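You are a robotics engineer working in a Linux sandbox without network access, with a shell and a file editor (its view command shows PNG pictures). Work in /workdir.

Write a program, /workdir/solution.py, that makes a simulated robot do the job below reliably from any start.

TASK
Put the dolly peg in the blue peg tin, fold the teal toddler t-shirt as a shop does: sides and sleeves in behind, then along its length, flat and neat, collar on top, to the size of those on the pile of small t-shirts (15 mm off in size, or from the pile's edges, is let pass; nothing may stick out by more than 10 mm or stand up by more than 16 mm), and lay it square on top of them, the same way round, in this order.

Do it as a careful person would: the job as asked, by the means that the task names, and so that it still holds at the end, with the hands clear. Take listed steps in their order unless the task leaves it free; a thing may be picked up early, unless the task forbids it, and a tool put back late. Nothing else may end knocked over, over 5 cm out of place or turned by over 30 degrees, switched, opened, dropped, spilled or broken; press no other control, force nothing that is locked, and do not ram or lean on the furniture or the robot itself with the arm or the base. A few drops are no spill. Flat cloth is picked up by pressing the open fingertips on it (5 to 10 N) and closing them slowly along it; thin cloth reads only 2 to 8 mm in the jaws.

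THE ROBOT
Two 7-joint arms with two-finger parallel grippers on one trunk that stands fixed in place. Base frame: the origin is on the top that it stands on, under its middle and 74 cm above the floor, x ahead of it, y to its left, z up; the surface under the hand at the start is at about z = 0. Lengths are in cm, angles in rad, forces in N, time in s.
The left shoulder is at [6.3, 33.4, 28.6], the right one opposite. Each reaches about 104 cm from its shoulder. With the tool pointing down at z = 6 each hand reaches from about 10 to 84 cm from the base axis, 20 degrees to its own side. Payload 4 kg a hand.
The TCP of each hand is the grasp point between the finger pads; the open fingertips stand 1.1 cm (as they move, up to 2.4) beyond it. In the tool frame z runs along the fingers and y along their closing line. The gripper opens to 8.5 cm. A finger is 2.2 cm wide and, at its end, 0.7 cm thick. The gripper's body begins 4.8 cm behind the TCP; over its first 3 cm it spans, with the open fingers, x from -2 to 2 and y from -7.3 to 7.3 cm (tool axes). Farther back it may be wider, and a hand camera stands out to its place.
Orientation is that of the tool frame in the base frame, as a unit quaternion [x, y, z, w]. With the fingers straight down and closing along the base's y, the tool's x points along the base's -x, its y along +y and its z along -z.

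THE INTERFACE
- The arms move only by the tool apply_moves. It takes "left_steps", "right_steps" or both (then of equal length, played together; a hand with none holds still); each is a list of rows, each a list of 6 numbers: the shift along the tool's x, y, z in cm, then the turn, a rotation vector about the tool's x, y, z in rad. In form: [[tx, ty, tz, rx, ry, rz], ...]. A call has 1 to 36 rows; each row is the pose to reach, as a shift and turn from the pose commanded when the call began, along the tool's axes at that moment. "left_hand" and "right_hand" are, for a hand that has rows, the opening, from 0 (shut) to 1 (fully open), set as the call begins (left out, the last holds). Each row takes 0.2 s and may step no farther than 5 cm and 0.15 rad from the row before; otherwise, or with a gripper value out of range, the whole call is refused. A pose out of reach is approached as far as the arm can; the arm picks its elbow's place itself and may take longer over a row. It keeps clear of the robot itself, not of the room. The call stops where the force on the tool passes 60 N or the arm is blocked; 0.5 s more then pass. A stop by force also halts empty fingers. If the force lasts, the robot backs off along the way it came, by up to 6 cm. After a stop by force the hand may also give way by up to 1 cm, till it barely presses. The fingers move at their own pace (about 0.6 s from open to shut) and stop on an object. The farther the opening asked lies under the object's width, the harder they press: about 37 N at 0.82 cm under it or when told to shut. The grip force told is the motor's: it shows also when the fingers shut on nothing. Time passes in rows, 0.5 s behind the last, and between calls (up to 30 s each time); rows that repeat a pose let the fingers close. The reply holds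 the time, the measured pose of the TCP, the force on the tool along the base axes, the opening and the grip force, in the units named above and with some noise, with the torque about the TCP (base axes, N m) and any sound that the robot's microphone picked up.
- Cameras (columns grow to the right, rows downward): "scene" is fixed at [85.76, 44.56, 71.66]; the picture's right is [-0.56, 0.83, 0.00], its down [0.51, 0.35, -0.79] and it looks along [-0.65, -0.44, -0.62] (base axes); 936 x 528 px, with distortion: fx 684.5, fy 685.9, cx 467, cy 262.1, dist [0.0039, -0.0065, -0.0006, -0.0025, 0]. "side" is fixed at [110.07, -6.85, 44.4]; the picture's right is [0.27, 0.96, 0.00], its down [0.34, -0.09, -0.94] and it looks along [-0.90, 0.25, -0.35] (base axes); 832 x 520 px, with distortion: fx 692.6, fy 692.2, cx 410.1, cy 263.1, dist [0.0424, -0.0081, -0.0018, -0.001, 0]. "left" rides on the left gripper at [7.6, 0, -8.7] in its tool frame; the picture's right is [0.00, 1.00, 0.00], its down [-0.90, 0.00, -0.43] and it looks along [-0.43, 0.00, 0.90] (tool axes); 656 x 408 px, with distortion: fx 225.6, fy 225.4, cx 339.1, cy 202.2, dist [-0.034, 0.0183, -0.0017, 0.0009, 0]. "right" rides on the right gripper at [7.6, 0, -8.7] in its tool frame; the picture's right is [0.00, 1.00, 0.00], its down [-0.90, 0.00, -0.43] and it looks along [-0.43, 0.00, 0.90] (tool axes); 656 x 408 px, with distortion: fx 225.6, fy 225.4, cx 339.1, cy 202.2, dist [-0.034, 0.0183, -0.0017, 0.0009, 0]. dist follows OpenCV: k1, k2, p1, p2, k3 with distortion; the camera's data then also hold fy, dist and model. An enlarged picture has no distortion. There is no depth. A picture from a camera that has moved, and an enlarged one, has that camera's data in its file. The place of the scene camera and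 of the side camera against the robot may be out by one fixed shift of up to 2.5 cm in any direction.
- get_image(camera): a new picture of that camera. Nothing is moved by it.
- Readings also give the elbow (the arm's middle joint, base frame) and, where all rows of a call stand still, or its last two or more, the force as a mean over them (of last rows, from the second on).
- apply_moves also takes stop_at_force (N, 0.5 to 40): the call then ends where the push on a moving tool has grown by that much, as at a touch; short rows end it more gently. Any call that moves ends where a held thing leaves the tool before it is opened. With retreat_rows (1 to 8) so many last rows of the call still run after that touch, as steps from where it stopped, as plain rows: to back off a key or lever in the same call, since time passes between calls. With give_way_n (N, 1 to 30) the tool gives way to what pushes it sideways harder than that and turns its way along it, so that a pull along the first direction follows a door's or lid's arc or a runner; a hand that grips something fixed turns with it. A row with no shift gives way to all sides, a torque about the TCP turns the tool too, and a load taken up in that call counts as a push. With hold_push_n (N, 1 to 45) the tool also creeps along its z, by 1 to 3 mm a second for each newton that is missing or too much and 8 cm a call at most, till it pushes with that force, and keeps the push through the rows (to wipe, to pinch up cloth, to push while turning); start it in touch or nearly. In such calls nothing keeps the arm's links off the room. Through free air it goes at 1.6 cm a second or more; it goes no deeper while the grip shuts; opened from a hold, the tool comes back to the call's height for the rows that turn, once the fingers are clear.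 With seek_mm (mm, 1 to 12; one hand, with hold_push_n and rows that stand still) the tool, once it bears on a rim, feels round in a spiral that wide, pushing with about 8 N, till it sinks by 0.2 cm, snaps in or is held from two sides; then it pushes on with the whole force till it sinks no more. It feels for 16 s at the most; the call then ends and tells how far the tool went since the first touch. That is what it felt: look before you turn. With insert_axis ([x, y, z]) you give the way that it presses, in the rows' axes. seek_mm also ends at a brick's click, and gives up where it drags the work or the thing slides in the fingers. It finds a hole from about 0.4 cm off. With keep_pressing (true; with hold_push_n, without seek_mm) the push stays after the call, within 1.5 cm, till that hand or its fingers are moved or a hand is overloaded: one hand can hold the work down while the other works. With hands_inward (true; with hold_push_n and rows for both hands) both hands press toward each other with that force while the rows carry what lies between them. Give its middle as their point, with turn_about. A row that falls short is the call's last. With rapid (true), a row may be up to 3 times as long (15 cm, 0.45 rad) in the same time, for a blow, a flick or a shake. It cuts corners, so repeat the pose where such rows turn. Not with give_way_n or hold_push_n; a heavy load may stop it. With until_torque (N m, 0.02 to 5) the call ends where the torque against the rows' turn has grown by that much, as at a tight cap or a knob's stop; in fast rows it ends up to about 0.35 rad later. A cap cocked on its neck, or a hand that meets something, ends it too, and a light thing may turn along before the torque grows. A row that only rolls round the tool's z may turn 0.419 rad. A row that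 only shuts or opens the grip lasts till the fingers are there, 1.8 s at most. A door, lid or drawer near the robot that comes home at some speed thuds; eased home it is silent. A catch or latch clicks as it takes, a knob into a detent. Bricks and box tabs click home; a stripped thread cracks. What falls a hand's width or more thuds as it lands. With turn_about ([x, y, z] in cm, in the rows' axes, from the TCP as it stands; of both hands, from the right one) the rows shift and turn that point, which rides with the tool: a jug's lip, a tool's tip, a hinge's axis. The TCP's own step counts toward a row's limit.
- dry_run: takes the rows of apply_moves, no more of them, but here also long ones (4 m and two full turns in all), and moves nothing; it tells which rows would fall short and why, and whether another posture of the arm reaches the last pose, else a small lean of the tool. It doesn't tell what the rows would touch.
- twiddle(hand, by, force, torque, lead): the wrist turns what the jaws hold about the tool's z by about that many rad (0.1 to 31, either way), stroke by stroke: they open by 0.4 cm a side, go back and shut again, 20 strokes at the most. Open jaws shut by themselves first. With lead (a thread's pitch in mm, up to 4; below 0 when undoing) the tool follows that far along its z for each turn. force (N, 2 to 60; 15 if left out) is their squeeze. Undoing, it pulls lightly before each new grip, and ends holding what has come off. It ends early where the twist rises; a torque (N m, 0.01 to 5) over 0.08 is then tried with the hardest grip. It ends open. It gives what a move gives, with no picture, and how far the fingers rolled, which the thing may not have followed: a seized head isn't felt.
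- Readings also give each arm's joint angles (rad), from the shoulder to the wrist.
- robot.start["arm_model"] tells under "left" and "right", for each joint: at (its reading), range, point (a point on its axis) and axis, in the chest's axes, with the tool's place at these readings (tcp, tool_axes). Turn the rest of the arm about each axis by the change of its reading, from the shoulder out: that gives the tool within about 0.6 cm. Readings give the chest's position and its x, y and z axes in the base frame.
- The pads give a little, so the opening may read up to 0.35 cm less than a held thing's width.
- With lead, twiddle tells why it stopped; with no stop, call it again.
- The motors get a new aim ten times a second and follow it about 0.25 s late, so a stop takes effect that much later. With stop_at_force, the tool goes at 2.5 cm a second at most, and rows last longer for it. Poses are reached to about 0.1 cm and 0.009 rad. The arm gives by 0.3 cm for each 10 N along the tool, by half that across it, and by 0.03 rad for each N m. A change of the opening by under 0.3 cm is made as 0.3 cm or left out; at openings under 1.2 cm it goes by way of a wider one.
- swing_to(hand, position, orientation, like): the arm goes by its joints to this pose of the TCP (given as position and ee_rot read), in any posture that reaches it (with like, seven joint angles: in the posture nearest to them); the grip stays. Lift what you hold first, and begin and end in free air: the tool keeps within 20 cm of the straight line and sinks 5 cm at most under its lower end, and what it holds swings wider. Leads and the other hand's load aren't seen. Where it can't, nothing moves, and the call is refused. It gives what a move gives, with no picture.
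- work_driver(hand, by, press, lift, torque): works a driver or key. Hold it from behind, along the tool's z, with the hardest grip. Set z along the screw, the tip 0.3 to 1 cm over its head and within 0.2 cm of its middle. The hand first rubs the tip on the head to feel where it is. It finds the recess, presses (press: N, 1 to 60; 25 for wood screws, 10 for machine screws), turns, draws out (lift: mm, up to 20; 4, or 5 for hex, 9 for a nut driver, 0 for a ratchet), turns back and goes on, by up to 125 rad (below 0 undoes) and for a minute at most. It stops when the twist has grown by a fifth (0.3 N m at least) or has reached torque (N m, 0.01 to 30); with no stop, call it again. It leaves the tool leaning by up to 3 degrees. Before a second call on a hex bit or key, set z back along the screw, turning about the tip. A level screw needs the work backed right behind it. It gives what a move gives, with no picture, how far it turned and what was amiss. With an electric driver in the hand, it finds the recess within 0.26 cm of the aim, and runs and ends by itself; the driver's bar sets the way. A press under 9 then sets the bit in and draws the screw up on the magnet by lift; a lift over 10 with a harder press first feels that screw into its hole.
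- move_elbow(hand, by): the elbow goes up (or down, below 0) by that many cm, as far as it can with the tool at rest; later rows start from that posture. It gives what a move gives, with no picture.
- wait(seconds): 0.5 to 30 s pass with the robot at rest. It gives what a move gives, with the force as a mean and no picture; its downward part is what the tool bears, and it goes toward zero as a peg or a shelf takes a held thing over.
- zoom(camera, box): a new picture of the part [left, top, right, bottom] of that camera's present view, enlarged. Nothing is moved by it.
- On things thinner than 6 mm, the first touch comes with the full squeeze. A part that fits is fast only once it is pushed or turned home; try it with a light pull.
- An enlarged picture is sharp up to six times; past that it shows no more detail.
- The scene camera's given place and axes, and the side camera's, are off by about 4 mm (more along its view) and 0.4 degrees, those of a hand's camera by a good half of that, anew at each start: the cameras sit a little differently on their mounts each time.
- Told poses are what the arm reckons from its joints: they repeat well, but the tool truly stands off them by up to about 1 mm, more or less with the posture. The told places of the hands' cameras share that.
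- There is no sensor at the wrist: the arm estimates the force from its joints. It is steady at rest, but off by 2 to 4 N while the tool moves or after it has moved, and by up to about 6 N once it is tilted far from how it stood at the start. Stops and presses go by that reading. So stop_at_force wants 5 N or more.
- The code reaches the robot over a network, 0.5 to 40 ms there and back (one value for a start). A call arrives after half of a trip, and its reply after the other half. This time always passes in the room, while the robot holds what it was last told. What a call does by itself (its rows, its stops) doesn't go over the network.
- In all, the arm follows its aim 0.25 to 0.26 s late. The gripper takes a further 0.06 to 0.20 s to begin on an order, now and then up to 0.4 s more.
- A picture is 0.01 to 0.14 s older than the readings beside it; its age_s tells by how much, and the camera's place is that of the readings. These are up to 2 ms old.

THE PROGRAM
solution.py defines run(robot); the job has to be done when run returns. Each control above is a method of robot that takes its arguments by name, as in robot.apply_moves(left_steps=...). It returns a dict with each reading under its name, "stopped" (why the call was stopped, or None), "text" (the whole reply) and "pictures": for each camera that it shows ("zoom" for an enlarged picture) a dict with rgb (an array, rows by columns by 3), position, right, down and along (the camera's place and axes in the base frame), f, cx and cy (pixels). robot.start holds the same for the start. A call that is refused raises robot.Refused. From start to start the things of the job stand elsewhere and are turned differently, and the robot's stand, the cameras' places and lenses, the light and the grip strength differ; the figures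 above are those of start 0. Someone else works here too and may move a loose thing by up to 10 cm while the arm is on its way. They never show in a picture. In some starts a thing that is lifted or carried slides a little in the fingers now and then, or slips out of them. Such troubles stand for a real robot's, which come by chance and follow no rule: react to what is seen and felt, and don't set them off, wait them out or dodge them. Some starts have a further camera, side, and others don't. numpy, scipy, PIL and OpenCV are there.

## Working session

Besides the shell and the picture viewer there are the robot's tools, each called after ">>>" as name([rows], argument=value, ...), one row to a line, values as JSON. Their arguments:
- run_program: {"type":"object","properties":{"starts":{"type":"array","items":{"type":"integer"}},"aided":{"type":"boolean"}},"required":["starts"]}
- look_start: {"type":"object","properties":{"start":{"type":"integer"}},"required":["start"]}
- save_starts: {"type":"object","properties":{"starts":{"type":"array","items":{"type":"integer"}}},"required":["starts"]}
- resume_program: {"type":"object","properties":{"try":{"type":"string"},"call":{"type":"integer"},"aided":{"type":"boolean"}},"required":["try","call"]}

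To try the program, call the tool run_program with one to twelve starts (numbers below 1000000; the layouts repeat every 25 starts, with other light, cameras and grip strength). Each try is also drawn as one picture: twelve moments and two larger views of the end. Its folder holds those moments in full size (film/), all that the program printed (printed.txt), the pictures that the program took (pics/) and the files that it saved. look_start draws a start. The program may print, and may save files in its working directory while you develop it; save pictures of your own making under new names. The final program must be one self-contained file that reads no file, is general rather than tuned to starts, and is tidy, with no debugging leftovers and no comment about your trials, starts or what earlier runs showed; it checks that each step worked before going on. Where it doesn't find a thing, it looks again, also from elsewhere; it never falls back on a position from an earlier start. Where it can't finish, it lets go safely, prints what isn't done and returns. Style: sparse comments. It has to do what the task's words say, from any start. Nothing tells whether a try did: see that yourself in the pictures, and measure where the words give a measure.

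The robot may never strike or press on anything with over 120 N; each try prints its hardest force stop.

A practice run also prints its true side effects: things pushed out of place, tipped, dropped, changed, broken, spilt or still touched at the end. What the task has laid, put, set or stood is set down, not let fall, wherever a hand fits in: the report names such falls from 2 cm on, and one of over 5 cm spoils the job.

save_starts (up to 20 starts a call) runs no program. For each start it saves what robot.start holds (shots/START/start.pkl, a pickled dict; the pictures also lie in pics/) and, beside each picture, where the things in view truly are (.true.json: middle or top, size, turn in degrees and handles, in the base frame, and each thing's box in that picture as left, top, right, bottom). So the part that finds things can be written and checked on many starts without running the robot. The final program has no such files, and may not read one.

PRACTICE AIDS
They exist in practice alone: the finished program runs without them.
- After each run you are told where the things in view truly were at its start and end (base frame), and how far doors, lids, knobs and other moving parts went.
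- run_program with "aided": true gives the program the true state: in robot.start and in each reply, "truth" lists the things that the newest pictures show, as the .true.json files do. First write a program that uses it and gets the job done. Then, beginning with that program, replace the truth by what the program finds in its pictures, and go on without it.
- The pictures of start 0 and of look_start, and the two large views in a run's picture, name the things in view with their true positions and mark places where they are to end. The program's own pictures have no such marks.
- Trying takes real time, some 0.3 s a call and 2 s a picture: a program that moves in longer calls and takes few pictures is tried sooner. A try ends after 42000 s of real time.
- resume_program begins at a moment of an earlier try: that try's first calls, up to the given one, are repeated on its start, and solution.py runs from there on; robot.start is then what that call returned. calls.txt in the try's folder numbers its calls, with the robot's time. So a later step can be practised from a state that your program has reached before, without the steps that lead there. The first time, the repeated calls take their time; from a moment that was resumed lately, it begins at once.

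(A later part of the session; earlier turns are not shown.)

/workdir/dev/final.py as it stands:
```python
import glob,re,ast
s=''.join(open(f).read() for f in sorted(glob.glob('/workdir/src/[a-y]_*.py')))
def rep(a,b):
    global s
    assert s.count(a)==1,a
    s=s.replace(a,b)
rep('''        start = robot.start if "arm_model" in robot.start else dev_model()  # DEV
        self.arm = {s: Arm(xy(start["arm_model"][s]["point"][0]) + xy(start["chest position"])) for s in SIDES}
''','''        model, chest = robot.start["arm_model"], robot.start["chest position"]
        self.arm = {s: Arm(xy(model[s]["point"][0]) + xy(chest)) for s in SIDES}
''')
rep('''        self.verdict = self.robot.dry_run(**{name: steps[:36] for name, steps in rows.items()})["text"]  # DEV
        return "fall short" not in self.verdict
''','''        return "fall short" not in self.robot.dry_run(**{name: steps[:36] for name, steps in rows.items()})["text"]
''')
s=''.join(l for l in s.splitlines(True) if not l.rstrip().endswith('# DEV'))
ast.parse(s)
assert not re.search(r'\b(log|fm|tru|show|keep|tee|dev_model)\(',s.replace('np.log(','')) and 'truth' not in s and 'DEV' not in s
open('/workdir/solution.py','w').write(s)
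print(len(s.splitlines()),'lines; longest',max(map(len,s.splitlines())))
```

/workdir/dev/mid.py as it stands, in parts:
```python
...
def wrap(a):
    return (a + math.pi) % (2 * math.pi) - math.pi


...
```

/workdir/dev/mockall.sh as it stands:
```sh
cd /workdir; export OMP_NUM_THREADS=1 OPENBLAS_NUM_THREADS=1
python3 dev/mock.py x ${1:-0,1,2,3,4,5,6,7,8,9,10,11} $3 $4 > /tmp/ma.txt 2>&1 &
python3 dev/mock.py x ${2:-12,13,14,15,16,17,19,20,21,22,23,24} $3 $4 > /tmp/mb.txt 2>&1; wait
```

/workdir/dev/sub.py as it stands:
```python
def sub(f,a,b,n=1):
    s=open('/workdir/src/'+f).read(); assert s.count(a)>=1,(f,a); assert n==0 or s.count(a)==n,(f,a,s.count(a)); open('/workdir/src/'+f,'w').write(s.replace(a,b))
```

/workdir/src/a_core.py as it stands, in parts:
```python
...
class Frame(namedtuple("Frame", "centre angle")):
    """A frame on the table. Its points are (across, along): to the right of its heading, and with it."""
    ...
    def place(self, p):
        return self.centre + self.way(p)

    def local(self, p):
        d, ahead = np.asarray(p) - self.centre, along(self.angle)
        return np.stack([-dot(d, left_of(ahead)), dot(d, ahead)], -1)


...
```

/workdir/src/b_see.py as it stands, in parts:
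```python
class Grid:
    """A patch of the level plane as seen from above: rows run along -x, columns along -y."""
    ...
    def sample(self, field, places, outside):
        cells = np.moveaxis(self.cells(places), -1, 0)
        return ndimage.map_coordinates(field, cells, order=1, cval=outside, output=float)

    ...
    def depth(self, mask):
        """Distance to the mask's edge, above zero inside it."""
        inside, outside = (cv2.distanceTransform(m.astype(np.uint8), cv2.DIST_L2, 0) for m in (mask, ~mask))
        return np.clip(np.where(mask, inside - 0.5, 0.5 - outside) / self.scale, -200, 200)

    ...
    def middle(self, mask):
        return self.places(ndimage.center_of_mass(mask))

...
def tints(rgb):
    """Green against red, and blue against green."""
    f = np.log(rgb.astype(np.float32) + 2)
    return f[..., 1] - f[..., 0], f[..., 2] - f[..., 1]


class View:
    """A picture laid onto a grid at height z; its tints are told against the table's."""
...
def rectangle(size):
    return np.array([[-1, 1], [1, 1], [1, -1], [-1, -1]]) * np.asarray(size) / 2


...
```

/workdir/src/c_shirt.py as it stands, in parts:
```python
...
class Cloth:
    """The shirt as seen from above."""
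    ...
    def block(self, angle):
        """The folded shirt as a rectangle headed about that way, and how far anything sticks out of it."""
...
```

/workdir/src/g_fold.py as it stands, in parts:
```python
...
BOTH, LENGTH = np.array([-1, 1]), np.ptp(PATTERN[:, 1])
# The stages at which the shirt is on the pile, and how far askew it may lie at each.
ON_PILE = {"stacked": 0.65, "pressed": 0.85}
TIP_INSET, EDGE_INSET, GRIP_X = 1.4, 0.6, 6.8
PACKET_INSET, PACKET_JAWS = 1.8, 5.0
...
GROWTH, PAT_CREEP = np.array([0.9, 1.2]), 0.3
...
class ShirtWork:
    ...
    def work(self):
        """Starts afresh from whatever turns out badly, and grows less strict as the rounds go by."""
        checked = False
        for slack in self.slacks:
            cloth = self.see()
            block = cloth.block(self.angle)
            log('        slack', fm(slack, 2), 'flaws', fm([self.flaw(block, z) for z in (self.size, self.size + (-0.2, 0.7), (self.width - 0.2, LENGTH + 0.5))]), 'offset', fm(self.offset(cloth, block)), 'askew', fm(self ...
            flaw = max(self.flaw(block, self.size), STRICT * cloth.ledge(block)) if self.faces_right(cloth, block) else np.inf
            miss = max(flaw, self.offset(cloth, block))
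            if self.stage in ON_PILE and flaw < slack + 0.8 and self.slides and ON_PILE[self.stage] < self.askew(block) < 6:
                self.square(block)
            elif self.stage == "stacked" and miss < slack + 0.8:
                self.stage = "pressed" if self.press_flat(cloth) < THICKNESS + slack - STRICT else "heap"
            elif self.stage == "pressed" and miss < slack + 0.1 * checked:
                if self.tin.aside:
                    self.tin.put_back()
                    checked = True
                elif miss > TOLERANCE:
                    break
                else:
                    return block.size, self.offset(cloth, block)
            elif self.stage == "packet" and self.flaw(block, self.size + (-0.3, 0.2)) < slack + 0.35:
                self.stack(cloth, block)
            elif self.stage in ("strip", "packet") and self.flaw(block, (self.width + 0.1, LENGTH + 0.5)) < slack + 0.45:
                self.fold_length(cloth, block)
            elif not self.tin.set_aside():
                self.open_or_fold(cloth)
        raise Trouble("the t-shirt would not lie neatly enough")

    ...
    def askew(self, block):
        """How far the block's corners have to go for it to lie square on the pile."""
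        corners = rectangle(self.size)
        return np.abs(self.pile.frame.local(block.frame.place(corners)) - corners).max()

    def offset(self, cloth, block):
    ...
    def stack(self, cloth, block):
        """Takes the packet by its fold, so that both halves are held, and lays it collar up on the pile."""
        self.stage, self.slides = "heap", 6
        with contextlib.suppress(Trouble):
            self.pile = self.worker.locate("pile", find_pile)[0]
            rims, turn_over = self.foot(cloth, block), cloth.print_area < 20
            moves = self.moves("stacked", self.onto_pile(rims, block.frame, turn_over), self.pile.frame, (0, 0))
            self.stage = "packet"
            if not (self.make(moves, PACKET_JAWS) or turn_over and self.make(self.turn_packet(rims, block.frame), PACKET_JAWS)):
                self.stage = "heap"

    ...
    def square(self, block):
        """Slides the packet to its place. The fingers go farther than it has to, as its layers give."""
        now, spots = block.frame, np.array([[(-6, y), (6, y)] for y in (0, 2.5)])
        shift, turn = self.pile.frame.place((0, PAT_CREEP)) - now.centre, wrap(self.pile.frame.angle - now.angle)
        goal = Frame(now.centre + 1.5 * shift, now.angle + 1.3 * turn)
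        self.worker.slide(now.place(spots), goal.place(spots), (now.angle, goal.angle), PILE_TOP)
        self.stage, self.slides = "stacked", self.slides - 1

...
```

```bash
cd /workdir; cat > dev/shear.py <<'E'
import pickle,glob,re,sys,ast
exec(''.join(open(f).read() for f in sorted(glob.glob('/workdir/src/[a-y]_*.py'))))
def load(d,n):
    v=pickle.load(open(f'{d}/view{n}.pkl','rb')); g=Grid((0,0),1,v['scale']); g.corner,g.shape=v['corner'],v['shape']
    m=np.unpackbits(v['mask'])[:np.prod(g.shape)].reshape(g.shape)>0
    w=View.__new__(View); w.grid=g; w.rgb=v['rgb'][...,::-1].astype(np.float32); w.seen=w.rgb.sum(-1)>0; t=v['colour']
    soft=cv2.GaussianBlur(w.rgb,(0,0),1.0); a,b=tints(soft); w.u,w.v,w.light=a-t[0],b-t[1],soft[...,1]/t[2]
    c=Cloth(w,m); return c,c.block(v['angle']),v
def ledges(self,block):
    across, length = np.meshgrid(np.arange(-12, 12, 0.1), np.arange(4, max(7, block.size[1] - 3), 0.1) - block.size[1] / 2)
    places = block.frame.place(np.dstack([across, length]))
    slope = ndimage.gaussian_filter1d(self.grid.sample(self.light, places, 0), 1.2, order=1) * 10
    slope *= (self.grid.sample(self.plain, places, 0) > 0.5) & (np.abs(across) > 6)
    lines = [np.mean([ndimage.shift(slope, (j, j * slant), order=1) for j in range(-15, 16, 3)], 0) for slant in np.linspace(-0.15, 0.15, 5)]
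    on=np.abs(lines).max(0) > 0.6
    return [self.depth(places[on&(k*across>0)]).max(initial=0.25) - 0.25 for k in (-1,1)]
if __name__=='__main__':
  for d in sorted(sum([glob.glob(f'/workdir/runs/{r}_start*') for r in sys.argv[1].split(',')],[])):
    try: L=open(d+'/log.txt').read().split('\n')
    except FileNotFoundError: continue
    pile=None; out=[]
    for l in L:
        if m:=re.match(r'pile (\[.*?\]) (\S+)',l): pile=Frame(np.array(ast.literal_eval(m[1])),math.radians(float(m[2])))
        if l.startswith('   slide'): out.append('   S')
        if l.startswith('   pat') and out[-1]!='   P': out.append('   P')
        if l.startswith('MOVE stacked'): out.append('\n   ')
        if (m:=re.search(r'SEE (\d+) (stacked|pressed)',l)):
            try: c,b,v=load(d,int(m[1]))
            except Exception as e: continue
            o=pile.local(b.frame.centre); pr=b.frame.local(c.grid.middle(c.print)) if c.print_area>10 else [np.nan]*2; le=ledges(c,b) if b.size[0]>5 else [9,9]
            out.append(f'({o[0]:+.1f},{o[1]:+.1f},{math.degrees(wrap(b.frame.angle-pile.angle)):+.1f}° w{b.size[0]:.1f} L{le[0]:.1f} R{le[1]:.1f} p{pr[0]:+.1f})')
    if out: print(d[-12:],''.join(out))
E
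python3 dev/shear.py 038,042,043,044
```

```text
038_start575 
   (-0.1,-1.2,-0.2° w17.5 L0.0 R0.0 p+0.7)   P(-0.1,-1.4,-0.1° w17.8 L0.0 R0.0 p+0.8)
   (-0.1,+2.3,-1.1° w18.5 L0.0 R0.0 p+0.8)
   (+0.2,-0.5,-1.6° w18.0 L1.4 R0.0 p+1.1)   P(+0.4,-0.6,-2.2° w18.4 L1.3 R0.0 p+0.8)
   (+0.3,+2.1,-2.6° w19.5 L0.8 R0.0 p+0.7)
038_start576 
   (-0.0,+1.1,-0.7° w17.8 L0.0 R1.5 p-1.4)   P(-0.0,+0.9,-1.1° w17.8 L0.0 R1.4 p-1.2)
   (+0.2,+1.8,+0.5° w18.3 L0.0 R0.0 p-1.5)   P(+0.3,+1.7,+0.3° w18.5 L0.0 R0.0 p-1.6)
   (-0.5,+1.6,+2.5° w19.1 L1.9 R0.0 p-1.7)   P(-0.5,+1.6,+3.1° w19.0 L2.2 R0.0 p-1.8)
038_start578 
   (-0.9,-0.4,+5.2° w16.5 L0.0 R0.9 p+0.8)
   (-0.2,+1.4,+1.4° w17.7 L0.0 R0.0 p+0.8)   P(-0.3,+1.2,+0.0° w17.6 L0.0 R0.5 p+0.8)
   (+0.6,+1.3,-3.3° w18.3 L0.0 R0.0 p+0.6)(+0.5,+1.4,-3.5° w18.4 L0.0 R0.0 p+0.6)
   (+0.5,+1.6,-2.0° w18.7 L0.0 R0.0 p+0.7)   P(+0.5,+1.5,-2.0° w18.6 L0.0 R0.0 p+0.6)
038_start579 
   (-0.9,+0.6,-3.6° w17.0 L0.0 R1.7 p+1.7)   P(-1.1,-0.1,+4.3° w17.2 L0.0 R1.7 p+1.6)
038_start580 
   (+0.3,-0.9,+2.5° w17.4 L0.0 R1.2 p+0.7)   P(+0.2,-1.1,+2.6° w17.7 L0.0 R1.3 p+0.7)
038_start582 
   (+0.0,-0.3,+2.8° w16.4 L0.0 R0.0 p+0.4)   P(+0.0,-0.9,+2.8° w16.7 L0.0 R0.0 p+0.2)
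   (+0.4,+2.2,-5.3° w17.9 L0.0 R0.0 p-0.1)
   (+1.1,+1.6,-5.5° w18.0 L0.0 R0.0 p-0.3)
   (+1.0,+1.5,-6.5° w18.0 L0.0 R0.0 p-0.3)
   (+0.9,+1.9,-6.8° w17.9 L0.0 R0.0 p-0.3)
   (+0.7,+2.4,-4.1° w18.1 L0.0 R0.0 p-0.1)
038_start586 
   (-0.8,-0.2,+2.3° w16.9 L0.0 R0.8 p+1.0)   P(-0.8,-0.2,+1.3° w17.0 L0.0 R0.8 p+1.1)
   (-0.5,+0.2,+1.2° w17.7 L0.0 R0.0 p+1.7)   P(-0.8,+0.2,+0.5° w17.7 L0.0 R0.0 p+1.8)(-0.7,+0.1,+0.6° w17.7 L0.0 R0.0 p+1.8)
038_start589 
   (-0.4,+0.5,-0.5° w17.7 L1.6 R0.0 p+0.1)   P(-0.4,-0.2,+0.2° w18.1 L1.6 R0.0 p-0.2)(-0.4,-0.2,+0.1° w18.1 L1.5 R0.0 p-0.2)
038_start591 
   (-1.0,-0.3,+4.7° w17.6 L0.0 R0.0 p+0.8)   P(-1.1,-0.5,+4.1° w17.6 L0.0 R0.4 p+0.6)
   (+0.2,+1.5,-4.2° w18.5 L0.0 R0.0 p+0.9)
038_start592 
   (-1.4,-1.2,+2.0° w16.6 L0.0 R0.0 p-0.9)
   (-1.4,-0.4,+3.7° w16.8 L0.0 R0.6 p-0.8)
   (-0.1,-0.1,-3.7° w18.0 L0.0 R0.7 p-1.1)
038_start594 
   (+0.5,+0.1,-3.3° w17.6 L2.3 R0.0 p+0.6)   P(+0.4,-0.3,-3.3° w17.6 L2.0 R0.0 p+0.5)
   (+0.1,+0.0,-0.4° w17.8 L0.0 R0.0 p-0.0)   P(+0.1,-0.2,+0.1° w17.9 L0.0 R0.0 p-0.2)
042_start600 
   (+0.1,+0.2,-4.3° w17.1 L0.0 R0.0 p-1.0)   S(+0.0,+0.2,-1.9° w17.2 L0.0 R0.0 p-1.0)   S(-0.0,+0.2,-1.8° w17.1 L0.0 R0.0 p-1.0)   P(-0.1,-0.2,-0.8° w17.4 L0.0 R0.0 p-1.2)(-0.1,-0.2,-1.3° w17.3 L0.0 R0.0 p-1.3)
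042_start601 
   (-0.2,-0.6,+0.0° w18.0 L1.5 R0.0 p+1.5)   S(-0.2,-0.7,-0.0° w18.1 L1.7 R0.0 p+1.5)   S(-0.1,-0.4,+0.1° w18.2 L1.7 R0.0 p+1.7)   P(-0.1,-0.6,+0.5° w18.5 L1.7 R0.0 p+1.5)(-0.0,-0.6,+0.3° w18.4 L1.6 R0.0 p+1.4)
042_start603 
   (+0.8,+0.8,-5.9° w18.0 L0.9 R0.0 p-0.3)   S(+0.2,+0.6,-2.8° w18.4 L0.9 R0.0 p-0.1)   S(+0.1,+0.5,-1.9° w18.6 L0.9 R0.0 p-0.1)   S(+0.0,+0.5,-1.6° w18.6 L0.9 R0.0 p-0.1)   S(+0.1,+0.4,-1.5° w18.6 L0.9 R0.0 p-0.1)   P(-0.0,-0.2,-1.5° w18.6 L0.8 R0.0 p-0.0)
   (-0.3,+0.4,+1.4° w17.8 L0.0 R1.8 p-1.1)   S(-0.1,+0.4,-0.3° w18.0 L0.0 R1.7 p-1.0)   P(-0.1,+0.1,-1.1° w18.2 L0.0 R1.5 p-1.1)(-0.2,+0.2,-1.5° w18.1 L0.0 R1.4 p-1.1)
042_start604 
   (-0.7,-0.3,+5.1° w16.6 L0.0 R0.0 p-0.7)   S(-0.2,+0.1,+1.9° w16.9 L0.0 R0.0 p-0.7)   S(-0.2,+0.1,+1.4° w16.9 L0.0 R0.0 p-0.7)   P(-0.2,-0.1,+1.1° w17.1 L0.0 R0.0 p-0.8)(-0.2,-0.1,+1.1° w17.1 L0.0 R0.0 p-0.8)
042_start605 
   (-0.2,-1.7,-0.5° w17.1 L0.0 R0.0 p+0.3)   S(-0.2,-1.0,-1.9° w17.1 L0.0 R0.0 p+0.3)   S(-0.2,-0.8,-2.3° w17.2 L0.0 R0.0 p+0.2)   S(-0.2,-0.6,-2.7° w17.2 L0.0 R0.0 p+0.1)   S(-0.2,-0.4,-2.6° w17.2 L0.0 R0.0 p+0.1)   P(-0.1,-0.6,-3.8° w17.5 L0.0 R0.0 p+0.1)
042_start607 
   (+0.2,-0.7,-0.4° w17.2 L1.1 R0.0 p+0.2)   S(+0.1,-0.2,+0.1° w17.2 L1.1 R0.0 p+0.2)   P(+0.1,-0.4,+0.1° w17.4 L1.1 R0.0 p+0.1)(+0.1,-0.4,+0.1° w17.3 L1.1 R0.0 p+0.1)
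042_start609 
   (+0.6,-0.9,+1.4° w17.6 L0.0 R0.0 p+0.8)   S(+0.4,-0.3,+1.6° w17.6 L0.0 R0.0 p+0.7)   S(+0.3,-0.2,+1.9° w17.6 L0.0 R0.0 p+0.7)   S(+0.3,-0.2,+2.1° w17.6 L0.0 R0.0 p+0.7)   S(+0.3,-0.2,+2.2° w17.6 L0.0 R0.0 p+0.6)   P(+0.2,-0.4,+2.2° w18.1 L0.0 R0.0 p+0.4)
042_start610 
   (-0.6,-0.7,+1.2° w17.8 L0.9 R0.0 p-0.9)   S(-0.4,-0.3,+0.9° w17.8 L1.2 R0.0 p-0.8)   S(-0.3,-0.2,+0.9° w17.7 L1.2 R0.0 p-0.8)   P(-0.3,-0.6,+0.9° w18.1 L0.7 R0.0 p-0.9)   S(-0.3,-0.5,+1.3° w18.0 L0.9 R0.0 p-0.9)   S(-0.2,-0.5,+1.2° w18.0 L1.0 R0.0 p-0.8)   P(-0.3,-0.6,+1.1° w18.1 L0.8 R0.0 p-0.9)(-0.3,-0.6,+1.1° w18.2 L0.8 R0.0 p-0.9)
042_start611 
   (-0.4,-2.8,+3.1° w18.6 L0.0 R0.0 p-0.2)   S(-0.4,-1.4,+1.7° w18.6 L1.2 R0.0 p-0.3)   S(-0.4,-0.9,+1.2° w18.6 L1.3 R0.0 p-0.3)   S(-0.3,-0.5,+0.7° w18.6 L1.5 R0.0 p-0.3)   S(-0.2,-0.3,-0.6° w18.7 L1.6 R1.2 p-0.2)   P(-0.3,-0.6,+0.2° w18.7 L1.5 R0.0 p-0.4)(-0.2,-0.6,-0.0° w18.7 L1.5 R0.0 p-0.4)
042_start616 
   (-0.3,-0.7,+1.6° w17.5 L1.1 R0.0 p+0.2)   S(-0.0,-0.3,+1.4° w17.7 L1.4 R0.0 p+0.1)   S(-0.1,-0.2,+0.9° w17.9 L1.4 R0.0 p+0.2)   P(-0.1,-0.3,+0.5° w17.9 L1.4 R0.0 p+0.2)(-0.1,-0.4,+0.4° w17.9 L1.3 R0.0 p+0.2)
042_start617 
   (+0.4,-0.3,+2.1° w18.2 L1.0 R0.0 p-0.3)   S(+0.2,-0.2,+2.4° w18.5 L1.0 R0.0 p-0.3)   S(+0.2,-0.1,+2.2° w18.6 L1.0 R0.4 p-0.3)   S(+0.2,-0.0,+1.8° w18.5 L1.1 R0.5 p-0.4)   S(+0.1,+0.0,+1.8° w18.6 L1.2 R0.5 p-0.3)   P(+0.2,-0.2,+1.2° w18.7 L1.1 R0.0 p-0.3)(+0.2,-0.2,+1.1° w18.7 L1.2 R0.0 p-0.3)
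042_start619 
   (-0.2,-0.9,-3.0° w17.6 L0.0 R1.6 p+2.1)   S(-0.3,-0.7,-3.0° w17.8 L0.0 R1.9 p+2.1)   S(-0.2,-0.7,-2.8° w17.8 L0.0 R2.0 p+2.1)   S(-0.2,-0.7,-2.5° w17.8 L0.0 R2.1 p+2.1)   S(-0.2,-0.6,-2.7° w17.7 L0.0 R2.1 p+2.2)   P(-0.2,-1.1,-3.4° w17.6 L0.0 R2.2 p+1.9)
   (-0.5,-0.4,+1.9° w17.7 L1.1 R0.0 p-1.5)   S(-0.4,-0.3,+0.5° w18.0 L1.5 R0.0 p-1.4)   P(-0.3,-0.5,+0.4° w17.9 L1.5 R0.0 p-1.5)
044_start627 
   (+0.1,+0.5,-0.9° w18.4 L0.0 R1.8 p+2.0)   P(-0.0,+0.4,-1.3° w18.6 L0.0 R2.0 p+2.1)
044_start639 
   (+0.6,+0.9,-0.8° w18.1 L0.0 R1.2 p+1.4)   S(+0.4,+0.6,-1.2° w18.5 L0.0 R1.7 p+1.3)   S(+0.3,+0.4,-1.1° w18.7 L0.0 R1.9 p+1.3)   P(+0.3,+0.2,-1.5° w18.7 L0.0 R1.7 p+1.2)(+0.3,+0.2,-1.4° w18.7 L0.0 R1.8 p+1.2)
044_start643 
   (-0.6,-0.0,+6.6° w17.8 L0.6 R0.0 p+0.4)   S(-0.4,+0.1,+2.9° w18.4 L1.7 R0.0 p+0.6)   S(-0.3,+0.2,+2.1° w18.5 L2.1 R0.0 p+0.7)   S(-0.2,+0.1,+1.4° w18.8 L2.2 R0.0 p+0.8)   P(-0.0,-0.3,+1.9° w18.6 L2.1 R0.0 p+0.6)
044_start645 
   (+0.2,+0.8,+2.9° w17.1 L0.0 R0.0 p-0.4)   S(-0.0,+0.5,+2.2° w17.6 L0.0 R0.0 p-0.4)   S(+0.1,+0.4,+1.8° w17.5 L0.0 R0.0 p-0.4)   S(+0.1,+0.4,+1.7° w17.5 L0.0 R0.0 p-0.4)   S(+0.1,+0.5,+1.3° w17.6 L0.0 R0.0 p-0.4)   S(+0.1,+0.4,+1.5° w17.5 L0.0 R0.0 p-0.4)   S(+0.1,+0.4,+1.3° w17.6 L0.0 R0.0 p-0.4)   P(+0.2,+0.4,+1.5° w17.8 L0.0 R0.0 p-0.3)(+0.2,+0.4,+1.4° w17.9 L0.0 R0.0 p-0.3)
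044_start646 
   (-0.1,+0.6,+0.9° w19.0 L0.0 R0.9 p-0.5)   S(-0.1,+0.5,+0.9° w19.1 L0.8 R0.8 p-0.4)   P(+0.1,+0.3,+0.8° w19.2 L0.8 R0.9 p-0.6)
044_start647 
   (-0.2,-0.0,+3.5° w17.4 L0.0 R0.6 p+1.0)   S(-0.1,+0.2,+2.3° w17.7 L0.5 R0.0 p+1.0)   P(-0.2,-0.3,+2.3° w17.6 L0.0 R0.0 p+0.9)
```

```bash
cd /workdir; cat runs/045_start*/printed.txt | cut -c1-130; python3 - <<'E'
exec(open('dev/sub.py').read())
sub('g_fold.py','''# The stages at which the shirt is on the pile, and how far askew it may lie at each.
ON_PILE = {"stacked": 0.65, "pressed": 0.85}
''','''ON_PILE, ASKEW = ("stacked", "pressed"), 0.85
# Sliding the packet sideways or round shears its halves apart, so this much of either is let be.
LET_BE = np.array([0.3, 0.0, 0.025])
''')
sub('g_fold.py','ON_PILE[self.stage] < self.askew(block) < 6','ASKEW < self.askew(block) < 6')
sub('g_fold.py','''        corners = rectangle(self.size)
        return np.abs(self.pile.frame.local(block.frame.place(corners)) - corners).max()
''','''        corners, creep = rectangle(self.size), (0, PAT_CREEP * (self.stage == "stacked"))
        return np.abs(self.pile.frame.local(block.frame.place(corners)) - creep - corners).max()
''')
sub('g_fold.py','self.stage, self.slides = "heap", 6','self.stage, self.slides = "heap", 5')
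sub('g_fold.py','''        shift, turn = self.pile.frame.place((0, PAT_CREEP)) - now.centre, wrap(self.pile.frame.angle - now.angle)
        goal = Frame(now.centre + 1.5 * shift, now.angle + 1.3 * turn)
''','''        miss = np.r_[now.local(self.pile.frame.place((0, PAT_CREEP))), wrap(self.pile.frame.angle - now.angle)]
        x, y, turn = 1.6 * (miss - np.clip(miss, -LET_BE, LET_BE))
        goal = Frame(now.place((x, y)), now.angle + turn)
''')
E
grep -n "class Frame" -A22 src/a_core.py; timeout 560 sh dev/mockall.sh 2,13 8,23; grep -hE "done|TROUBLE|Error" /tmp/ma.txt /tmp/mb.txt
```

```text
The peg is in the tin. The t-shirt lies on the pile, 18.9 by 19.0 cm, within 1.1 cm of its edges.
The peg is in the tin. The t-shirt lies on the pile, 18.2 by 19.6 cm, within 1.0 cm of its edges.
The peg is in the tin. The t-shirt lies on the pile, 19.0 by 20.3 cm, within 1.2 cm of its edges.
The peg is in the tin. The t-shirt lies on the pile, 18.1 by 19.4 cm, within 0.7 cm of its edges.
The peg is in the tin. The t-shirt lies on the pile, 19.0 by 21.1 cm, within 0.8 cm of its edges.
The peg is in the tin. The t-shirt lies on the pile, 17.2 by 19.5 cm, within 0.6 cm of its edges.
The peg is in the tin. The t-shirt lies on the pile, 18.3 by 19.4 cm, within 0.5 cm of its edges.
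The peg is in the tin. The t-shirt lies on the pile, 17.8 by 21.0 cm, within 1.1 cm of its edges.
The peg is in the tin. The t-shirt lies on the pile, 18.1 by 20.1 cm, within 0.4 cm of its edges.
The peg is in the tin. The t-shirt lies on the pile, 18.6 by 19.6 cm, within 1.0 cm of its edges.
The peg is in the tin. The t-shirt lies on the pile, 18.4 by 19.2 cm, within 0.7 cm of its edges.
The peg is in the tin. The t-shirt lies on the pile, 18.2 by 20.2 cm, within 0.6 cm of its edges.
63:class Frame(namedtuple("Frame", "centre angle")):
64-    """A frame on the table. Its points are (across, along): to the right of its heading, and with it."""
65-
66-    def way(self, v):
67-        v, ahead = np.asarray(v, float), along(self.angle)
68-        return v[..., 1:] * ahead - v[..., :1] * left_of(ahead)
69-
70-    def place(self, p):
71-        return self.centre + self.way(p)
72-
73-    def local(self, p):
74-        d, ahead = np.asarray(p) - self.centre, along(self.angle)
75-        return np.stack([-dot(d, left_of(ahead)), dot(d, ahead)], -1)
76-
77-
78-def pose(p, z, yaw, lean=(0.0, 0.0)):
79-    """A hand's pose: its fingertips' place, the way its camera faces (not wrapped), and the fingers' lean from straight down."""
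80-    p, lean = np.asarray(p, float), np.asarray(lean, float)
81-    return np.stack(np.broadcast_arrays(p[..., 0], p[..., 1], z, yaw, lean[..., 0], lean[..., 1]), -1)
82-
83-
84-def rotation(q):
85-    return Rot.from_rotvec([q[5], -q[4], 0]) * Rot.from_euler("z", q[3]) * Rot.from_quat([0, 1, 0, 0])
2 done calls 197 sim 275 cpu 66
13 done calls 200 sim 286 cpu 66
8 done calls 255 sim 332 cpu 73
23 done calls 252 sim 339 cpu 71
```

```bash
cd /workdir; python3 dev/final.py; cp solution.py final_b.py; mkdir -p old10; cp src/* old10/; python3 -c "exec(open('solution.py').read()); print('ok')"
```

```text
1707 lines; longest 147
ok
```

>>> run_program(starts=[676,678,679,682,684,685,686,689,691,692,693,695])

```text
start 676: the program ran to its end; ended at 807 s after 436 calls; force stops 0; side effects: none; picture: runs/046_start676/film.png
truly, at the start (base frame, cm): dolly peg middle [50.2, 8.6, 0.8], turned 22.0 degrees; peg tin top [46.1, 21.7, 0.4], turned 7.0 degrees; teal toddler t-shirt middle [22.0, -3.5, 2.3], its own corners (two of the hem, then the upper outer ends) [[22.3, -12.6, 0.2], [29.4, -6.9, 1.5], [31.7, 0.3, 1.1], [11.4, -5.1, 0.1]], the middle of its top edge [27.3, 6.4, 1.5], 24% lying open; folded red t-shirt middle [48.3, -9.8, 3.0], turned -21.0 degrees; folded cream t-shirt middle [49.2, -9.9, 1.0], turned -24.0 degrees; blue peg tin middle [46.1, 21.7, 1.8], turned 7.0 degrees
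truly, at the end (base frame, cm): dolly peg middle [46.2, 21.1, 1.2], turned 7.0 degrees; peg tin top [46.0, 21.5, 0.4], turned 7.0 degrees; teal toddler t-shirt middle [48.0, -11.3, 5.1], its own corners (two of the hem, then the upper outer ends) [[47.9, 0.6, 4.5], [55.3, -3.2, 4.9], [46.1, -8.6, 5.3], [52.7, -13.0, 5.0]], the middle of its top edge [50.8, -2.7, 5.0], 27% lying open; blue peg tin middle [46.0, 21.5, 1.8], turned 7.0 degrees
The peg is in the tin. The t-shirt lies on the pile, 16.8 by 19.1 cm, within 0.9 cm of its edges.

start 678: the program ran to its end; ended at 696 s after 366 calls; force stops 0; side effects: none; picture: runs/046_start678/film.png
truly, at the start (base frame, cm): dolly peg middle [49.0, -4.2, 0.8], turned -53.0 degrees; peg tin top [48.9, 13.3, 0.4], turned -58.0 degrees; teal toddler t-shirt middle [18.5, 3.2, 2.3], its own corners (two of the hem, then the upper outer ends) [[13.3, -4.3, 0.2], [22.4, -3.8, 1.5], [28.5, 0.5, 1.1], [9.0, 8.3, 0.1]], the middle of its top edge [28.7, 8.0, 1.5], 24% lying open; folded red t-shirt middle [30.3, -14.7, 3.0], turned -68.0 degrees; blue peg tin middle [48.9, 13.3, 1.8], turned -58.0 degrees; folded cream t-shirt middle [30.9, -15.4, 1.0], turned -70.0 degrees
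truly, at the end (base frame, cm): dolly peg middle [48.8, 13.5, 1.2], turned -58.0 degrees; peg tin top [48.8, 13.6, 0.4], turned -57.0 degrees; teal toddler t-shirt middle [29.4, -14.5, 5.1], its own corners (two of the hem, then the upper outer ends) [[36.4, -6.2, 4.7], [38.8, -14.2, 5.4], [30.2, -10.0, 5.1], [33.0, -16.3, 5.4]], the middle of its top edge [38.6, -11.2, 5.0], 29% lying open
truly, parts that move: brown carton right wall turns from 90 (shut) to 0 (open) degrees: 2 at the start, 2 to 2 on the way, 2 at the end; brown carton right bottom flap turns from 90 (shut) to 0 (open) degrees: -0 at the start, -0 to -0 on the way, -0 at the end; brown carton right top flap turns from 90 (shut) to 0 (open) degrees: -0 at the start, -0 to -0 on the way, -0 at the end; brown carton back top flap turns from 90 (shut) to 0 (open) degrees: 0 at the start, 0 to 0 on the way, 0 at the end; brown carton back wall turns from 90 (shut) to 0 (open) degrees: 178 at the start, 178 to 178 on the way, 178 at the end
The peg is in the tin. The t-shirt lies on the pile, 17.9 by 19.6 cm, within 0.9 cm of its edges.

start 679: the program ran to its end; ended at 1194 s after 605 calls; force stops 0; side effects: none; picture: runs/046_start679/film.png
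truly, at the start (base frame, cm): dolly peg middle [41.3, 8.3, 0.8], turned -19.0 degrees; peg tin top [51.6, 25.3, 0.4], turned -21.0 degrees; teal toddler t-shirt middle [20.9, 2.7, 2.3], its own corners (two of the hem, then the upper outer ends) [[22.0, -6.3, 0.2], [28.5, 0.1, 1.5], [30.2, 7.4, 1.1], [10.4, 0.1, 0.1]], the middle of its top edge [25.2, 13.1, 1.5], 24% lying open; folded red t-shirt middle [42.5, -12.1, 3.0], turned 12.0 degrees; folded cream t-shirt middle [42.7, -11.4, 1.0], turned 10.0 degrees; blue peg tin middle [51.6, 25.3, 1.8], turned -21.0 degrees
truly, at the end (base frame, cm): dolly peg middle [52.0, 24.8, 1.2], turned -21.0 degrees; peg tin top [51.2, 25.2, 0.4], turned -23.0 degrees; teal toddler t-shirt middle [42.4, -13.4, 5.1], its own corners (two of the hem, then the upper outer ends) [[36.6, -5.9, 4.2], [45.9, -4.2, 4.6], [37.7, -11.0, 5.4], [44.6, -11.7, 6.1]], the middle of its top edge [39.8, -3.2, 4.3], 29% lying open; blue peg tin middle [51.2, 25.2, 1.8], turned -23.0 degrees
truly, parts that move: brown carton right top flap turns from 90 (shut) to 0 (open) degrees: -0 at the start, -0 to -0 on the way, -0 at the end; brown carton right wall turns from 90 (shut) to 0 (open) degrees: 2 at the start, 2 to 2 on the way, 2 at the end; brown carton back top flap turns from 90 (shut) to 0 (open) degrees: 0 at the start, 0 to 0 on the way, 0 at the end
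The peg is in the tin. The t-shirt lies on the pile, 17.5 by 20.5 cm, within 0.7 cm of its edges.

start 682: the program ran to its end; ended at 652 s after 347 calls; force stops 0; side effects: none; picture: runs/046_start682/film.png
truly, at the start (base frame, cm): dolly peg middle [42.3, -6.6, 0.8], turned -35.0 degrees; peg tin top [43.5, 9.6, 0.4], turned -52.0 degrees; teal toddler t-shirt middle [12.9, 9.8, 2.3], its own corners (two of the hem, then the upper outer ends) [[8.6, 1.8, 0.2], [17.6, 3.3, 1.5], [23.2, 8.3, 1.1], [2.9, 13.7, 0.1]], the middle of its top edge [22.4, 15.7, 1.5], 24% lying open; folded red t-shirt middle [20.6, -16.9, 3.0], turned -54.0 degrees; folded cream t-shirt middle [21.4, -17.2, 1.0], turned -57.0 degrees; blue peg tin middle [43.5, 9.6, 1.8], turned -52.0 degrees
truly, at the end (base frame, cm): dolly peg middle [44.7, 9.4, 1.2], turned -52.0 degrees; peg tin top [44.2, 9.6, 0.4], turned -53.0 degrees; teal toddler t-shirt middle [19.3, -18.0, 5.2], its own corners (two of the hem, then the upper outer ends) [[22.8, -7.0, 4.9], [27.4, -14.4, 4.2], [18.5, -13.7, 4.7], [23.1, -19.7, 5.8]], the middle of its top edge [27.7, -11.9, 4.2], 29% lying open
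The peg is in the tin. The t-shirt lies on the pile, 17.7 by 20.1 cm, within 0.6 cm of its edges.

start 684: the program ran to its end; ended at 460 s after 248 calls; force stops 0; side effects: none; picture: runs/046_start684/film.png
truly, at the start (base frame, cm): dolly peg middle [37.0, -20.4, 0.8], turned -100.0 degrees; peg tin top [54.0, -18.1, 0.4], turned 110.0 degrees; teal toddler t-shirt middle [21.4, 3.5, 2.3], its own corners (two of the hem, then the upper outer ends) [[12.8, 0.7, 0.2], [20.3, -4.5, 1.5], [27.8, -4.7, 1.1], [17.0, 13.3, 0.1]], the middle of its top edge [32.4, 1.2, 1.5], 24% lying open; blue peg tin middle [54.0, -18.1, 1.8], turned 110.0 degrees; folded red t-shirt middle [18.7, -15.8, 3.0], turned -79.0 degrees; folded cream t-shirt middle [19.4, -16.0, 1.0], turned -82.0 degrees; green tape gun middle [27.9, 44.2, 2.9], turned 5.0 degrees
truly, at the end (base frame, cm): dolly peg middle [53.9, -18.0, 1.2], turned -70.0 degrees; peg tin top [54.0, -18.1, 0.4], turned 110.0 degrees; teal toddler t-shirt middle [17.3, -15.8, 5.1], its own corners (two of the hem, then the upper outer ends) [[26.6, -10.2, 4.4], [26.3, -18.6, 4.6], [18.9, -10.8, 5.2], [20.5, -18.2, 5.7]], the middle of its top edge [27.5, -14.6, 4.3], 29% lying open; blue peg tin middle [54.0, -18.1, 1.8], turned 110.0 degrees
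truly, parts that move: brown carton right top flap turns from 90 (shut) to 0 (open) degrees: -0 at the start, -0 to -0 on the way, -0 at the end; brown carton back top flap turns from 90 (shut) to 0 (open) degrees: 0 at the start, 0 to 0 on the way, 0 at the end; brown carton back wall turns from 90 (shut) to 0 (open) degrees: 178 at the start, 178 to 178 on the way, 178 at the end; brown carton right bottom flap turns from 90 (shut) to 0 (open) degrees: -0 at the start, -0 to -0 on the way, -0 at the end; brown carton front top flap turns from 90 (shut) to 0 (open) degrees: 0 at the start, 0 to 0 on the way, 0 at the end; brown carton back bottom flap turns from 90 (shut) to 0 (open) degrees: 0 at the start, 0 to 0 on the way, 0 at the end; brown carton right wall turns from 90 (shut) to 0 (open) degrees: 2 at the start, 2 to 2 on the way, 2 at the end
The peg is in the tin. The t-shirt lies on the pile, 17.7 by 20.1 cm, within 0.7 cm of its edges.

start 685: the program ran to its end; ended at 1151 s after 584 calls; force stops 0; side effects: none; picture: runs/046_start685/film.png
truly, at the start (base frame, cm): dolly peg middle [37.4, -3.6, 0.8], turned 154.0 degrees; peg tin top [49.4, 3.7, 0.4], turned -47.0 degrees; teal toddler t-shirt middle [14.1, 9.4, 2.3], its own corners (two of the hem, then the upper outer ends) [[10.0, 1.3, 0.2], [19.0, 3.0, 1.5], [24.5, 8.2, 1.1], [4.0, 13.1, 0.1]], the middle of its top edge [23.5, 15.6, 1.5], 24% lying open; blue peg tin middle [49.4, 3.7, 1.8], turned -47.0 degrees; folded red t-shirt middle [21.5, -18.0, 3.0], turned -29.0 degrees; folded cream t-shirt middle [22.0, -17.6, 1.0], turned -31.0 degrees
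truly, at the end (base frame, cm): dolly peg middle [49.4, 4.1, 1.2], turned 134.0 degrees; peg tin top [49.6, 3.9, 0.4], turned -48.0 degrees; teal toddler t-shirt middle [21.2, -19.2, 5.2], its own corners (two of the hem, then the upper outer ends) [[20.5, -8.2, 5.2], [28.5, -13.7, 4.4], [19.7, -15.1, 5.8], [25.2, -18.4, 5.3]], the middle of its top edge [26.4, -10.9, 4.2], 29% lying open
The peg is in the tin. The t-shirt lies on the pile, 17.8 by 19.8 cm, within 0.7 cm of its edges.

start 686: the program ran to its end; ended at 3851 s after 1793 calls; force stops 0; side effects: none; picture: runs/046_start686/film.png
truly, at the start (base frame, cm): dolly peg middle [38.3, -21.7, 0.8], turned -42.0 degrees; peg tin top [48.2, -18.5, 0.4], turned -22.0 degrees; teal toddler t-shirt middle [9.9, -16.0, 2.3], its own corners (two of the hem, then the upper outer ends) [[3.0, -22.0, 0.2], [12.0, -23.8, 1.5], [19.0, -21.1, 1.1], [2.0, -8.8, 0.1]], the middle of its top edge [20.9, -13.9, 1.5], 24% lying open; folded red t-shirt middle [22.6, -43.9, 3.0], turned -22.0 degrees; folded cream t-shirt middle [23.0, -43.4, 1.0], turned -25.0 degrees; blue peg tin middle [48.2, -18.5, 1.8], turned -22.0 degrees
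truly, at the end (base frame, cm): dolly peg middle [48.3, -18.5, 1.2], turned -23.0 degrees; peg tin top [48.4, -18.3, 0.4], turned -22.0 degrees; teal toddler t-shirt middle [22.0, -44.3, 5.1], its own corners (two of the hem, then the upper outer ends) [[18.4, -32.8, 3.1], [30.1, -39.0, 5.2], [20.7, -41.2, 4.6], [25.2, -40.8, 4.9]], the middle of its top edge [27.1, -36.0, 4.3], 28% lying open
truly, parts that move: brown carton back top flap turns from 90 (shut) to 0 (open) degrees: 0 at the start, 0 to 0 on the way, 0 at the end; brown carton right wall turns from 90 (shut) to 0 (open) degrees: 2 at the start, 2 to 2 on the way, 2 at the end; brown carton right top flap turns from 90 (shut) to 0 (open) degrees: -0 at the start, -0 to -0 on the way, -0 at the end; brown carton back wall turns from 90 (shut) to 0 (open) degrees: 178 at the start, 178 to 178 on the way, 178 at the end; brown carton right bottom flap turns from 90 (shut) to 0 (open) degrees: -0 at the start, -0 to -0 on the way, -0 at the end
The peg is in the tin. The t-shirt lies on the pile, 17.4 by 20.0 cm, within 0.5 cm of its edges.

start 689: the program ran to its end; ended at 592 s after 338 calls; force stops 0; side effects: none; picture: runs/046_start689/film.png
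truly, at the start (base frame, cm): dolly peg middle [42.7, -6.4, 0.8], turned -51.0 degrees; peg tin top [48.3, 6.8, 0.4], turned -13.0 degrees; teal toddler t-shirt middle [16.7, 5.7, 2.3], its own corners (two of the hem, then the upper outer ends) [[14.0, -3.1, 0.2], [22.6, 0.2, 1.5], [27.1, 6.2, 1.1], [6.1, 7.6, 0.1]], the middle of its top edge [24.9, 13.4, 1.5], 24% lying open; blue peg tin middle [48.3, 6.8, 1.8], turned -13.0 degrees; folded red t-shirt middle [29.3, -15.7, 3.0], turned -50.0 degrees; folded cream t-shirt middle [30.1, -15.9, 1.0], turned -52.0 degrees
truly, at the end (base frame, cm): dolly peg middle [48.5, 6.8, 1.2], turned -14.0 degrees; peg tin top [48.4, 6.8, 0.4], turned -14.0 degrees; teal toddler t-shirt middle [28.9, -16.9, 5.2], its own corners (two of the hem, then the upper outer ends) [[33.9, -6.2, 4.8], [40.5, -15.7, 4.5], [28.5, -15.2, 5.0], [32.6, -20.5, 5.5]], the middle of its top edge [36.0, -11.1, 4.9], 28% lying open
truly, parts that move: brown carton right wall turns from 90 (shut) to 0 (open) degrees: 2 at the start, 2 to 2 on the way, 2 at the end; brown carton right bottom flap turns from 90 (shut) to 0 (open) degrees: -0 at the start, -0 to -0 on the way, -0 at the end; brown carton back wall turns from 90 (shut) to 0 (open) degrees: 178 at the start, 178 to 178 on the way, 178 at the end; brown carton back bottom flap turns from 90 (shut) to 0 (open) degrees: 0 at the start, 0 to 0 on the way, 0 at the end; brown carton back top flap turns from 90 (shut) to 0 (open) degrees: 0 at the start, 0 to 0 on the way, 0 at the end
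The peg is in the tin. The t-shirt lies on the pile, 17.2 by 19.2 cm, within 1.0 cm of its edges.

start 691: the program ran to its end; ended at 6593 s after 3568 calls; force stops 0; side effects: none; picture: runs/046_start691/film.png
truly, at the start (base frame, cm): dolly peg middle [47.5, -3.6, 0.8], turned 141.0 degrees; peg tin top [53.0, 8.3, 0.4], turned -73.0 degrees; teal toddler t-shirt middle [10.7, 12.6, 2.3], its own corners (two of the hem, then the upper outer ends) [[7.4, 4.2, 0.2], [16.2, 6.7, 1.5], [21.1, 12.3, 1.1], [0.4, 15.4, 0.1]], the middle of its top edge [19.5, 19.7, 1.5], 24% lying open; folded red t-shirt middle [25.8, -12.7, 3.0], turned -30.0 degrees; folded cream t-shirt middle [26.4, -12.3, 1.0], turned -32.0 degrees; blue peg tin middle [53.0, 8.3, 1.8], turned -73.0 degrees
truly, at the end (base frame, cm): dolly peg middle [54.4, 7.8, 1.2], turned 85.0 degrees; peg tin top [53.2, 8.1, 0.4], turned -75.0 degrees; teal toddler t-shirt middle [25.0, -13.8, 5.0], its own corners (two of the hem, then the upper outer ends) [[26.4, -1.5, 4.9], [34.7, -6.9, 4.8], [21.8, -10.4, 5.0], [26.5, -14.7, 5.7]], the middle of its top edge [29.6, -6.1, 5.0], 30% lying open; blue peg tin middle [53.2, 8.1, 1.8], turned -75.0 degrees
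truly, parts that move: brown carton right top flap turns from 90 (shut) to 0 (open) degrees: -0 at the start, -0 to -0 on the way, -0 at the end; brown carton back top flap turns from 90 (shut) to 0 (open) degrees: 0 at the start, 0 to 0 on the way, 0 at the end; brown carton right wall turns from 90 (shut) to 0 (open) degrees: 2 at the start, 2 to 2 on the way, 2 at the end; brown carton back wall turns from 90 (shut) to 0 (open) degrees: 178 at the start, 178 to 178 on the way, 178 at the end; brown carton front top flap turns from 90 (shut) to 0 (open) degrees: 0 at the start, 0 to 0 on the way, 0 at the end; brown carton right bottom flap turns from 90 (shut) to 0 (open) degrees: -0 at the start, -0 to -0 on the way, -0 at the end; brown carton left top flap turns from 90 (shut) to 0 (open) degrees: 0 at the start, 0 to 0 on the way, 0 at the end; brown carton back bottom flap turns from 90 (shut) to 0 (open) degrees: 0 at the start, 0 to 0 on the way, 0 at the end
Not finished (the t-shirt would not lie neatly enough): the t-shirt is not neatly folded on the pile.

start 692: the program ran to its end; ended at 1577 s after 818 calls; force stops 0; side effects: none; picture: runs/046_start692/film.png
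truly, at the start (base frame, cm): dolly peg middle [40.7, -11.6, 0.8], turned -38.0 degrees; peg tin top [40.7, 2.8, 0.4], turned 115.0 degrees; teal toddler t-shirt middle [15.0, 8.9, 2.3], its own corners (two of the hem, then the upper outer ends) [[11.1, 0.7, 0.2], [20.1, 2.6, 1.5], [25.4, 7.9, 1.1], [4.9, 12.4, 0.1]], the middle of its top edge [24.3, 15.3, 1.5], 24% lying open; blue peg tin middle [40.7, 2.8, 1.8], turned 115.0 degrees; folded red t-shirt middle [19.4, -14.5, 3.0], turned -59.0 degrees; folded cream t-shirt middle [20.1, -15.0, 1.0], turned -61.0 degrees
truly, at the end (base frame, cm): dolly peg middle [40.6, 3.4, 1.2], turned -66.0 degrees; peg tin top [40.7, 3.4, 0.4], turned 114.0 degrees; teal toddler t-shirt middle [18.5, -15.0, 5.1], its own corners (two of the hem, then the upper outer ends) [[21.9, -4.8, 4.7], [28.0, -13.9, 5.3], [18.5, -10.9, 5.0], [22.2, -15.6, 5.5]], the middle of its top edge [28.1, -10.6, 4.3], 30% lying open
The peg is in the tin. The t-shirt lies on the pile, 17.7 by 20.4 cm, within 0.4 cm of its edges.

start 693: the program ran to its end; ended at 1194 s after 586 calls; force stops 0; side effects: none; picture: runs/046_start693/film.png
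truly, at the start (base frame, cm): dolly peg middle [42.1, -27.7, 0.8], turned -107.0 degrees; peg tin top [60.9, -19.9, 0.4], turned 65.0 degrees; teal toddler t-shirt middle [41.7, 5.1, 2.3], its own corners (two of the hem, then the upper outer ends) [[32.8, 3.5, 0.2], [39.5, -2.7, 1.5], [46.9, -4.0, 1.1], [38.7, 15.4, 0.1]], the middle of its top edge [52.3, 1.3, 1.5], 24% lying open; folded red t-shirt middle [25.2, -23.6, 3.0], turned -109.0 degrees; folded cream t-shirt middle [25.3, -24.5, 1.0], turned -111.0 degrees; blue peg tin middle [60.9, -19.9, 1.8], turned 65.0 degrees
truly, at the end (base frame, cm): dolly peg middle [60.7, -19.9, 1.2], turned -115.0 degrees; peg tin top [60.9, -19.9, 0.4], turned 65.0 degrees; teal toddler t-shirt middle [24.2, -23.4, 5.1], its own corners (two of the hem, then the upper outer ends) [[36.0, -19.9, 4.4], [30.4, -31.4, 4.6], [28.7, -21.6, 4.7], [23.7, -25.9, 5.7]], the middle of its top edge [33.5, -26.1, 4.5], 29% lying open; folded red t-shirt middle [25.2, -23.6, 3.0], turned -109.0 degrees; folded cream t-shirt middle [25.3, -24.5, 1.0], turned -111.0 degrees; blue peg tin middle [60.9, -19.9, 1.8], turned 65.0 degrees
truly, parts that move: brown carton right top flap turns from 90 (shut) to 0 (open) degrees: -0 at the start, -0 to -0 on the way, -0 at the end; brown carton back top flap turns from 90 (shut) to 0 (open) degrees: 0 at the start, 0 to 0 on the way, 0 at the end; brown carton right wall turns from 90 (shut) to 0 (open) degrees: 2 at the start, 2 to 2 on the way, 2 at the end; brown carton back wall turns from 90 (shut) to 0 (open) degrees: 178 at the start, 178 to 178 on the way, 178 at the end; brown carton right bottom flap turns from 90 (shut) to 0 (open) degrees: -0 at the start, -0 to -0 on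 the way, -0 at the end; brown carton back bottom flap turns from 90 (shut) to 0 (open) degrees: 0 at the start, 0 to 0 on the way, 0 at the end; brown carton front top flap turns from 90 (shut) to 0 (open) degrees: 0 at the start, 0 to 0 on the way, 0 at the end; brown carton left top flap turns from 90 (shut) to 0 (open) degrees: 0 at the start, 0 to 0 on the way, 0 at the end
The peg is in the tin. The t-shirt lies on the pile, 17.8 by 19.9 cm, within 0.5 cm of its edges.

start 695: the program ran to its end; ended at 654 s after 336 calls; force stops 0; side effects: none; picture: runs/046_start695/film.png
truly, at the start (base frame, cm): dolly peg middle [48.1, 3.8, 0.8], turned 28.0 degrees; peg tin top [42.1, 18.6, 0.4], turned 180.0 degrees; teal toddler t-shirt middle [21.3, 2.5, 2.3], its own corners (two of the hem, then the upper outer ends) [[22.8, -6.4, 0.2], [29.0, 0.2, 1.5], [30.4, 7.6, 1.1], [11.0, -0.4, 0.1]], the middle of its top edge [25.3, 13.1, 1.5], 24% lying open; folded red t-shirt middle [41.7, -13.4, 3.0], turned 2.0 degrees; folded cream t-shirt middle [42.3, -12.7, 1.0], turned 0.0 degrees; blue peg tin middle [42.1, 18.6, 1.8], turned 180.0 degrees
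truly, at the end (base frame, cm): dolly peg middle [42.5, 17.7, 1.2], turned 2.0 degrees; peg tin top [42.1, 18.2, 0.4], turned -179.0 degrees; teal toddler t-shirt middle [41.6, -14.6, 5.1], its own corners (two of the hem, then the upper outer ends) [[37.0, -6.1, 4.8], [45.7, -5.7, 4.8], [37.4, -11.8, 5.2], [43.2, -13.4, 5.4]], the middle of its top edge [42.2, -4.1, 4.2], 29% lying open; blue peg tin middle [42.1, 18.2, 1.8], turned -179.0 degrees
truly, parts that move: brown carton right top flap turns from 90 (shut) to 0 (open) degrees: -0 at the start, -0 to -0 on the way, -0 at the end; brown carton right wall turns from 90 (shut) to 0 (open) degrees: 2 at the start, 2 to 2 on the way, 2 at the end; brown carton back top flap turns from 90 (shut) to 0 (open) degrees: 0 at the start, 0 to 0 on the way, 0 at the end
The peg is in the tin. The t-shirt lies on the pile, 17.5 by 20.3 cm, within 0.8 cm of its edges.
```

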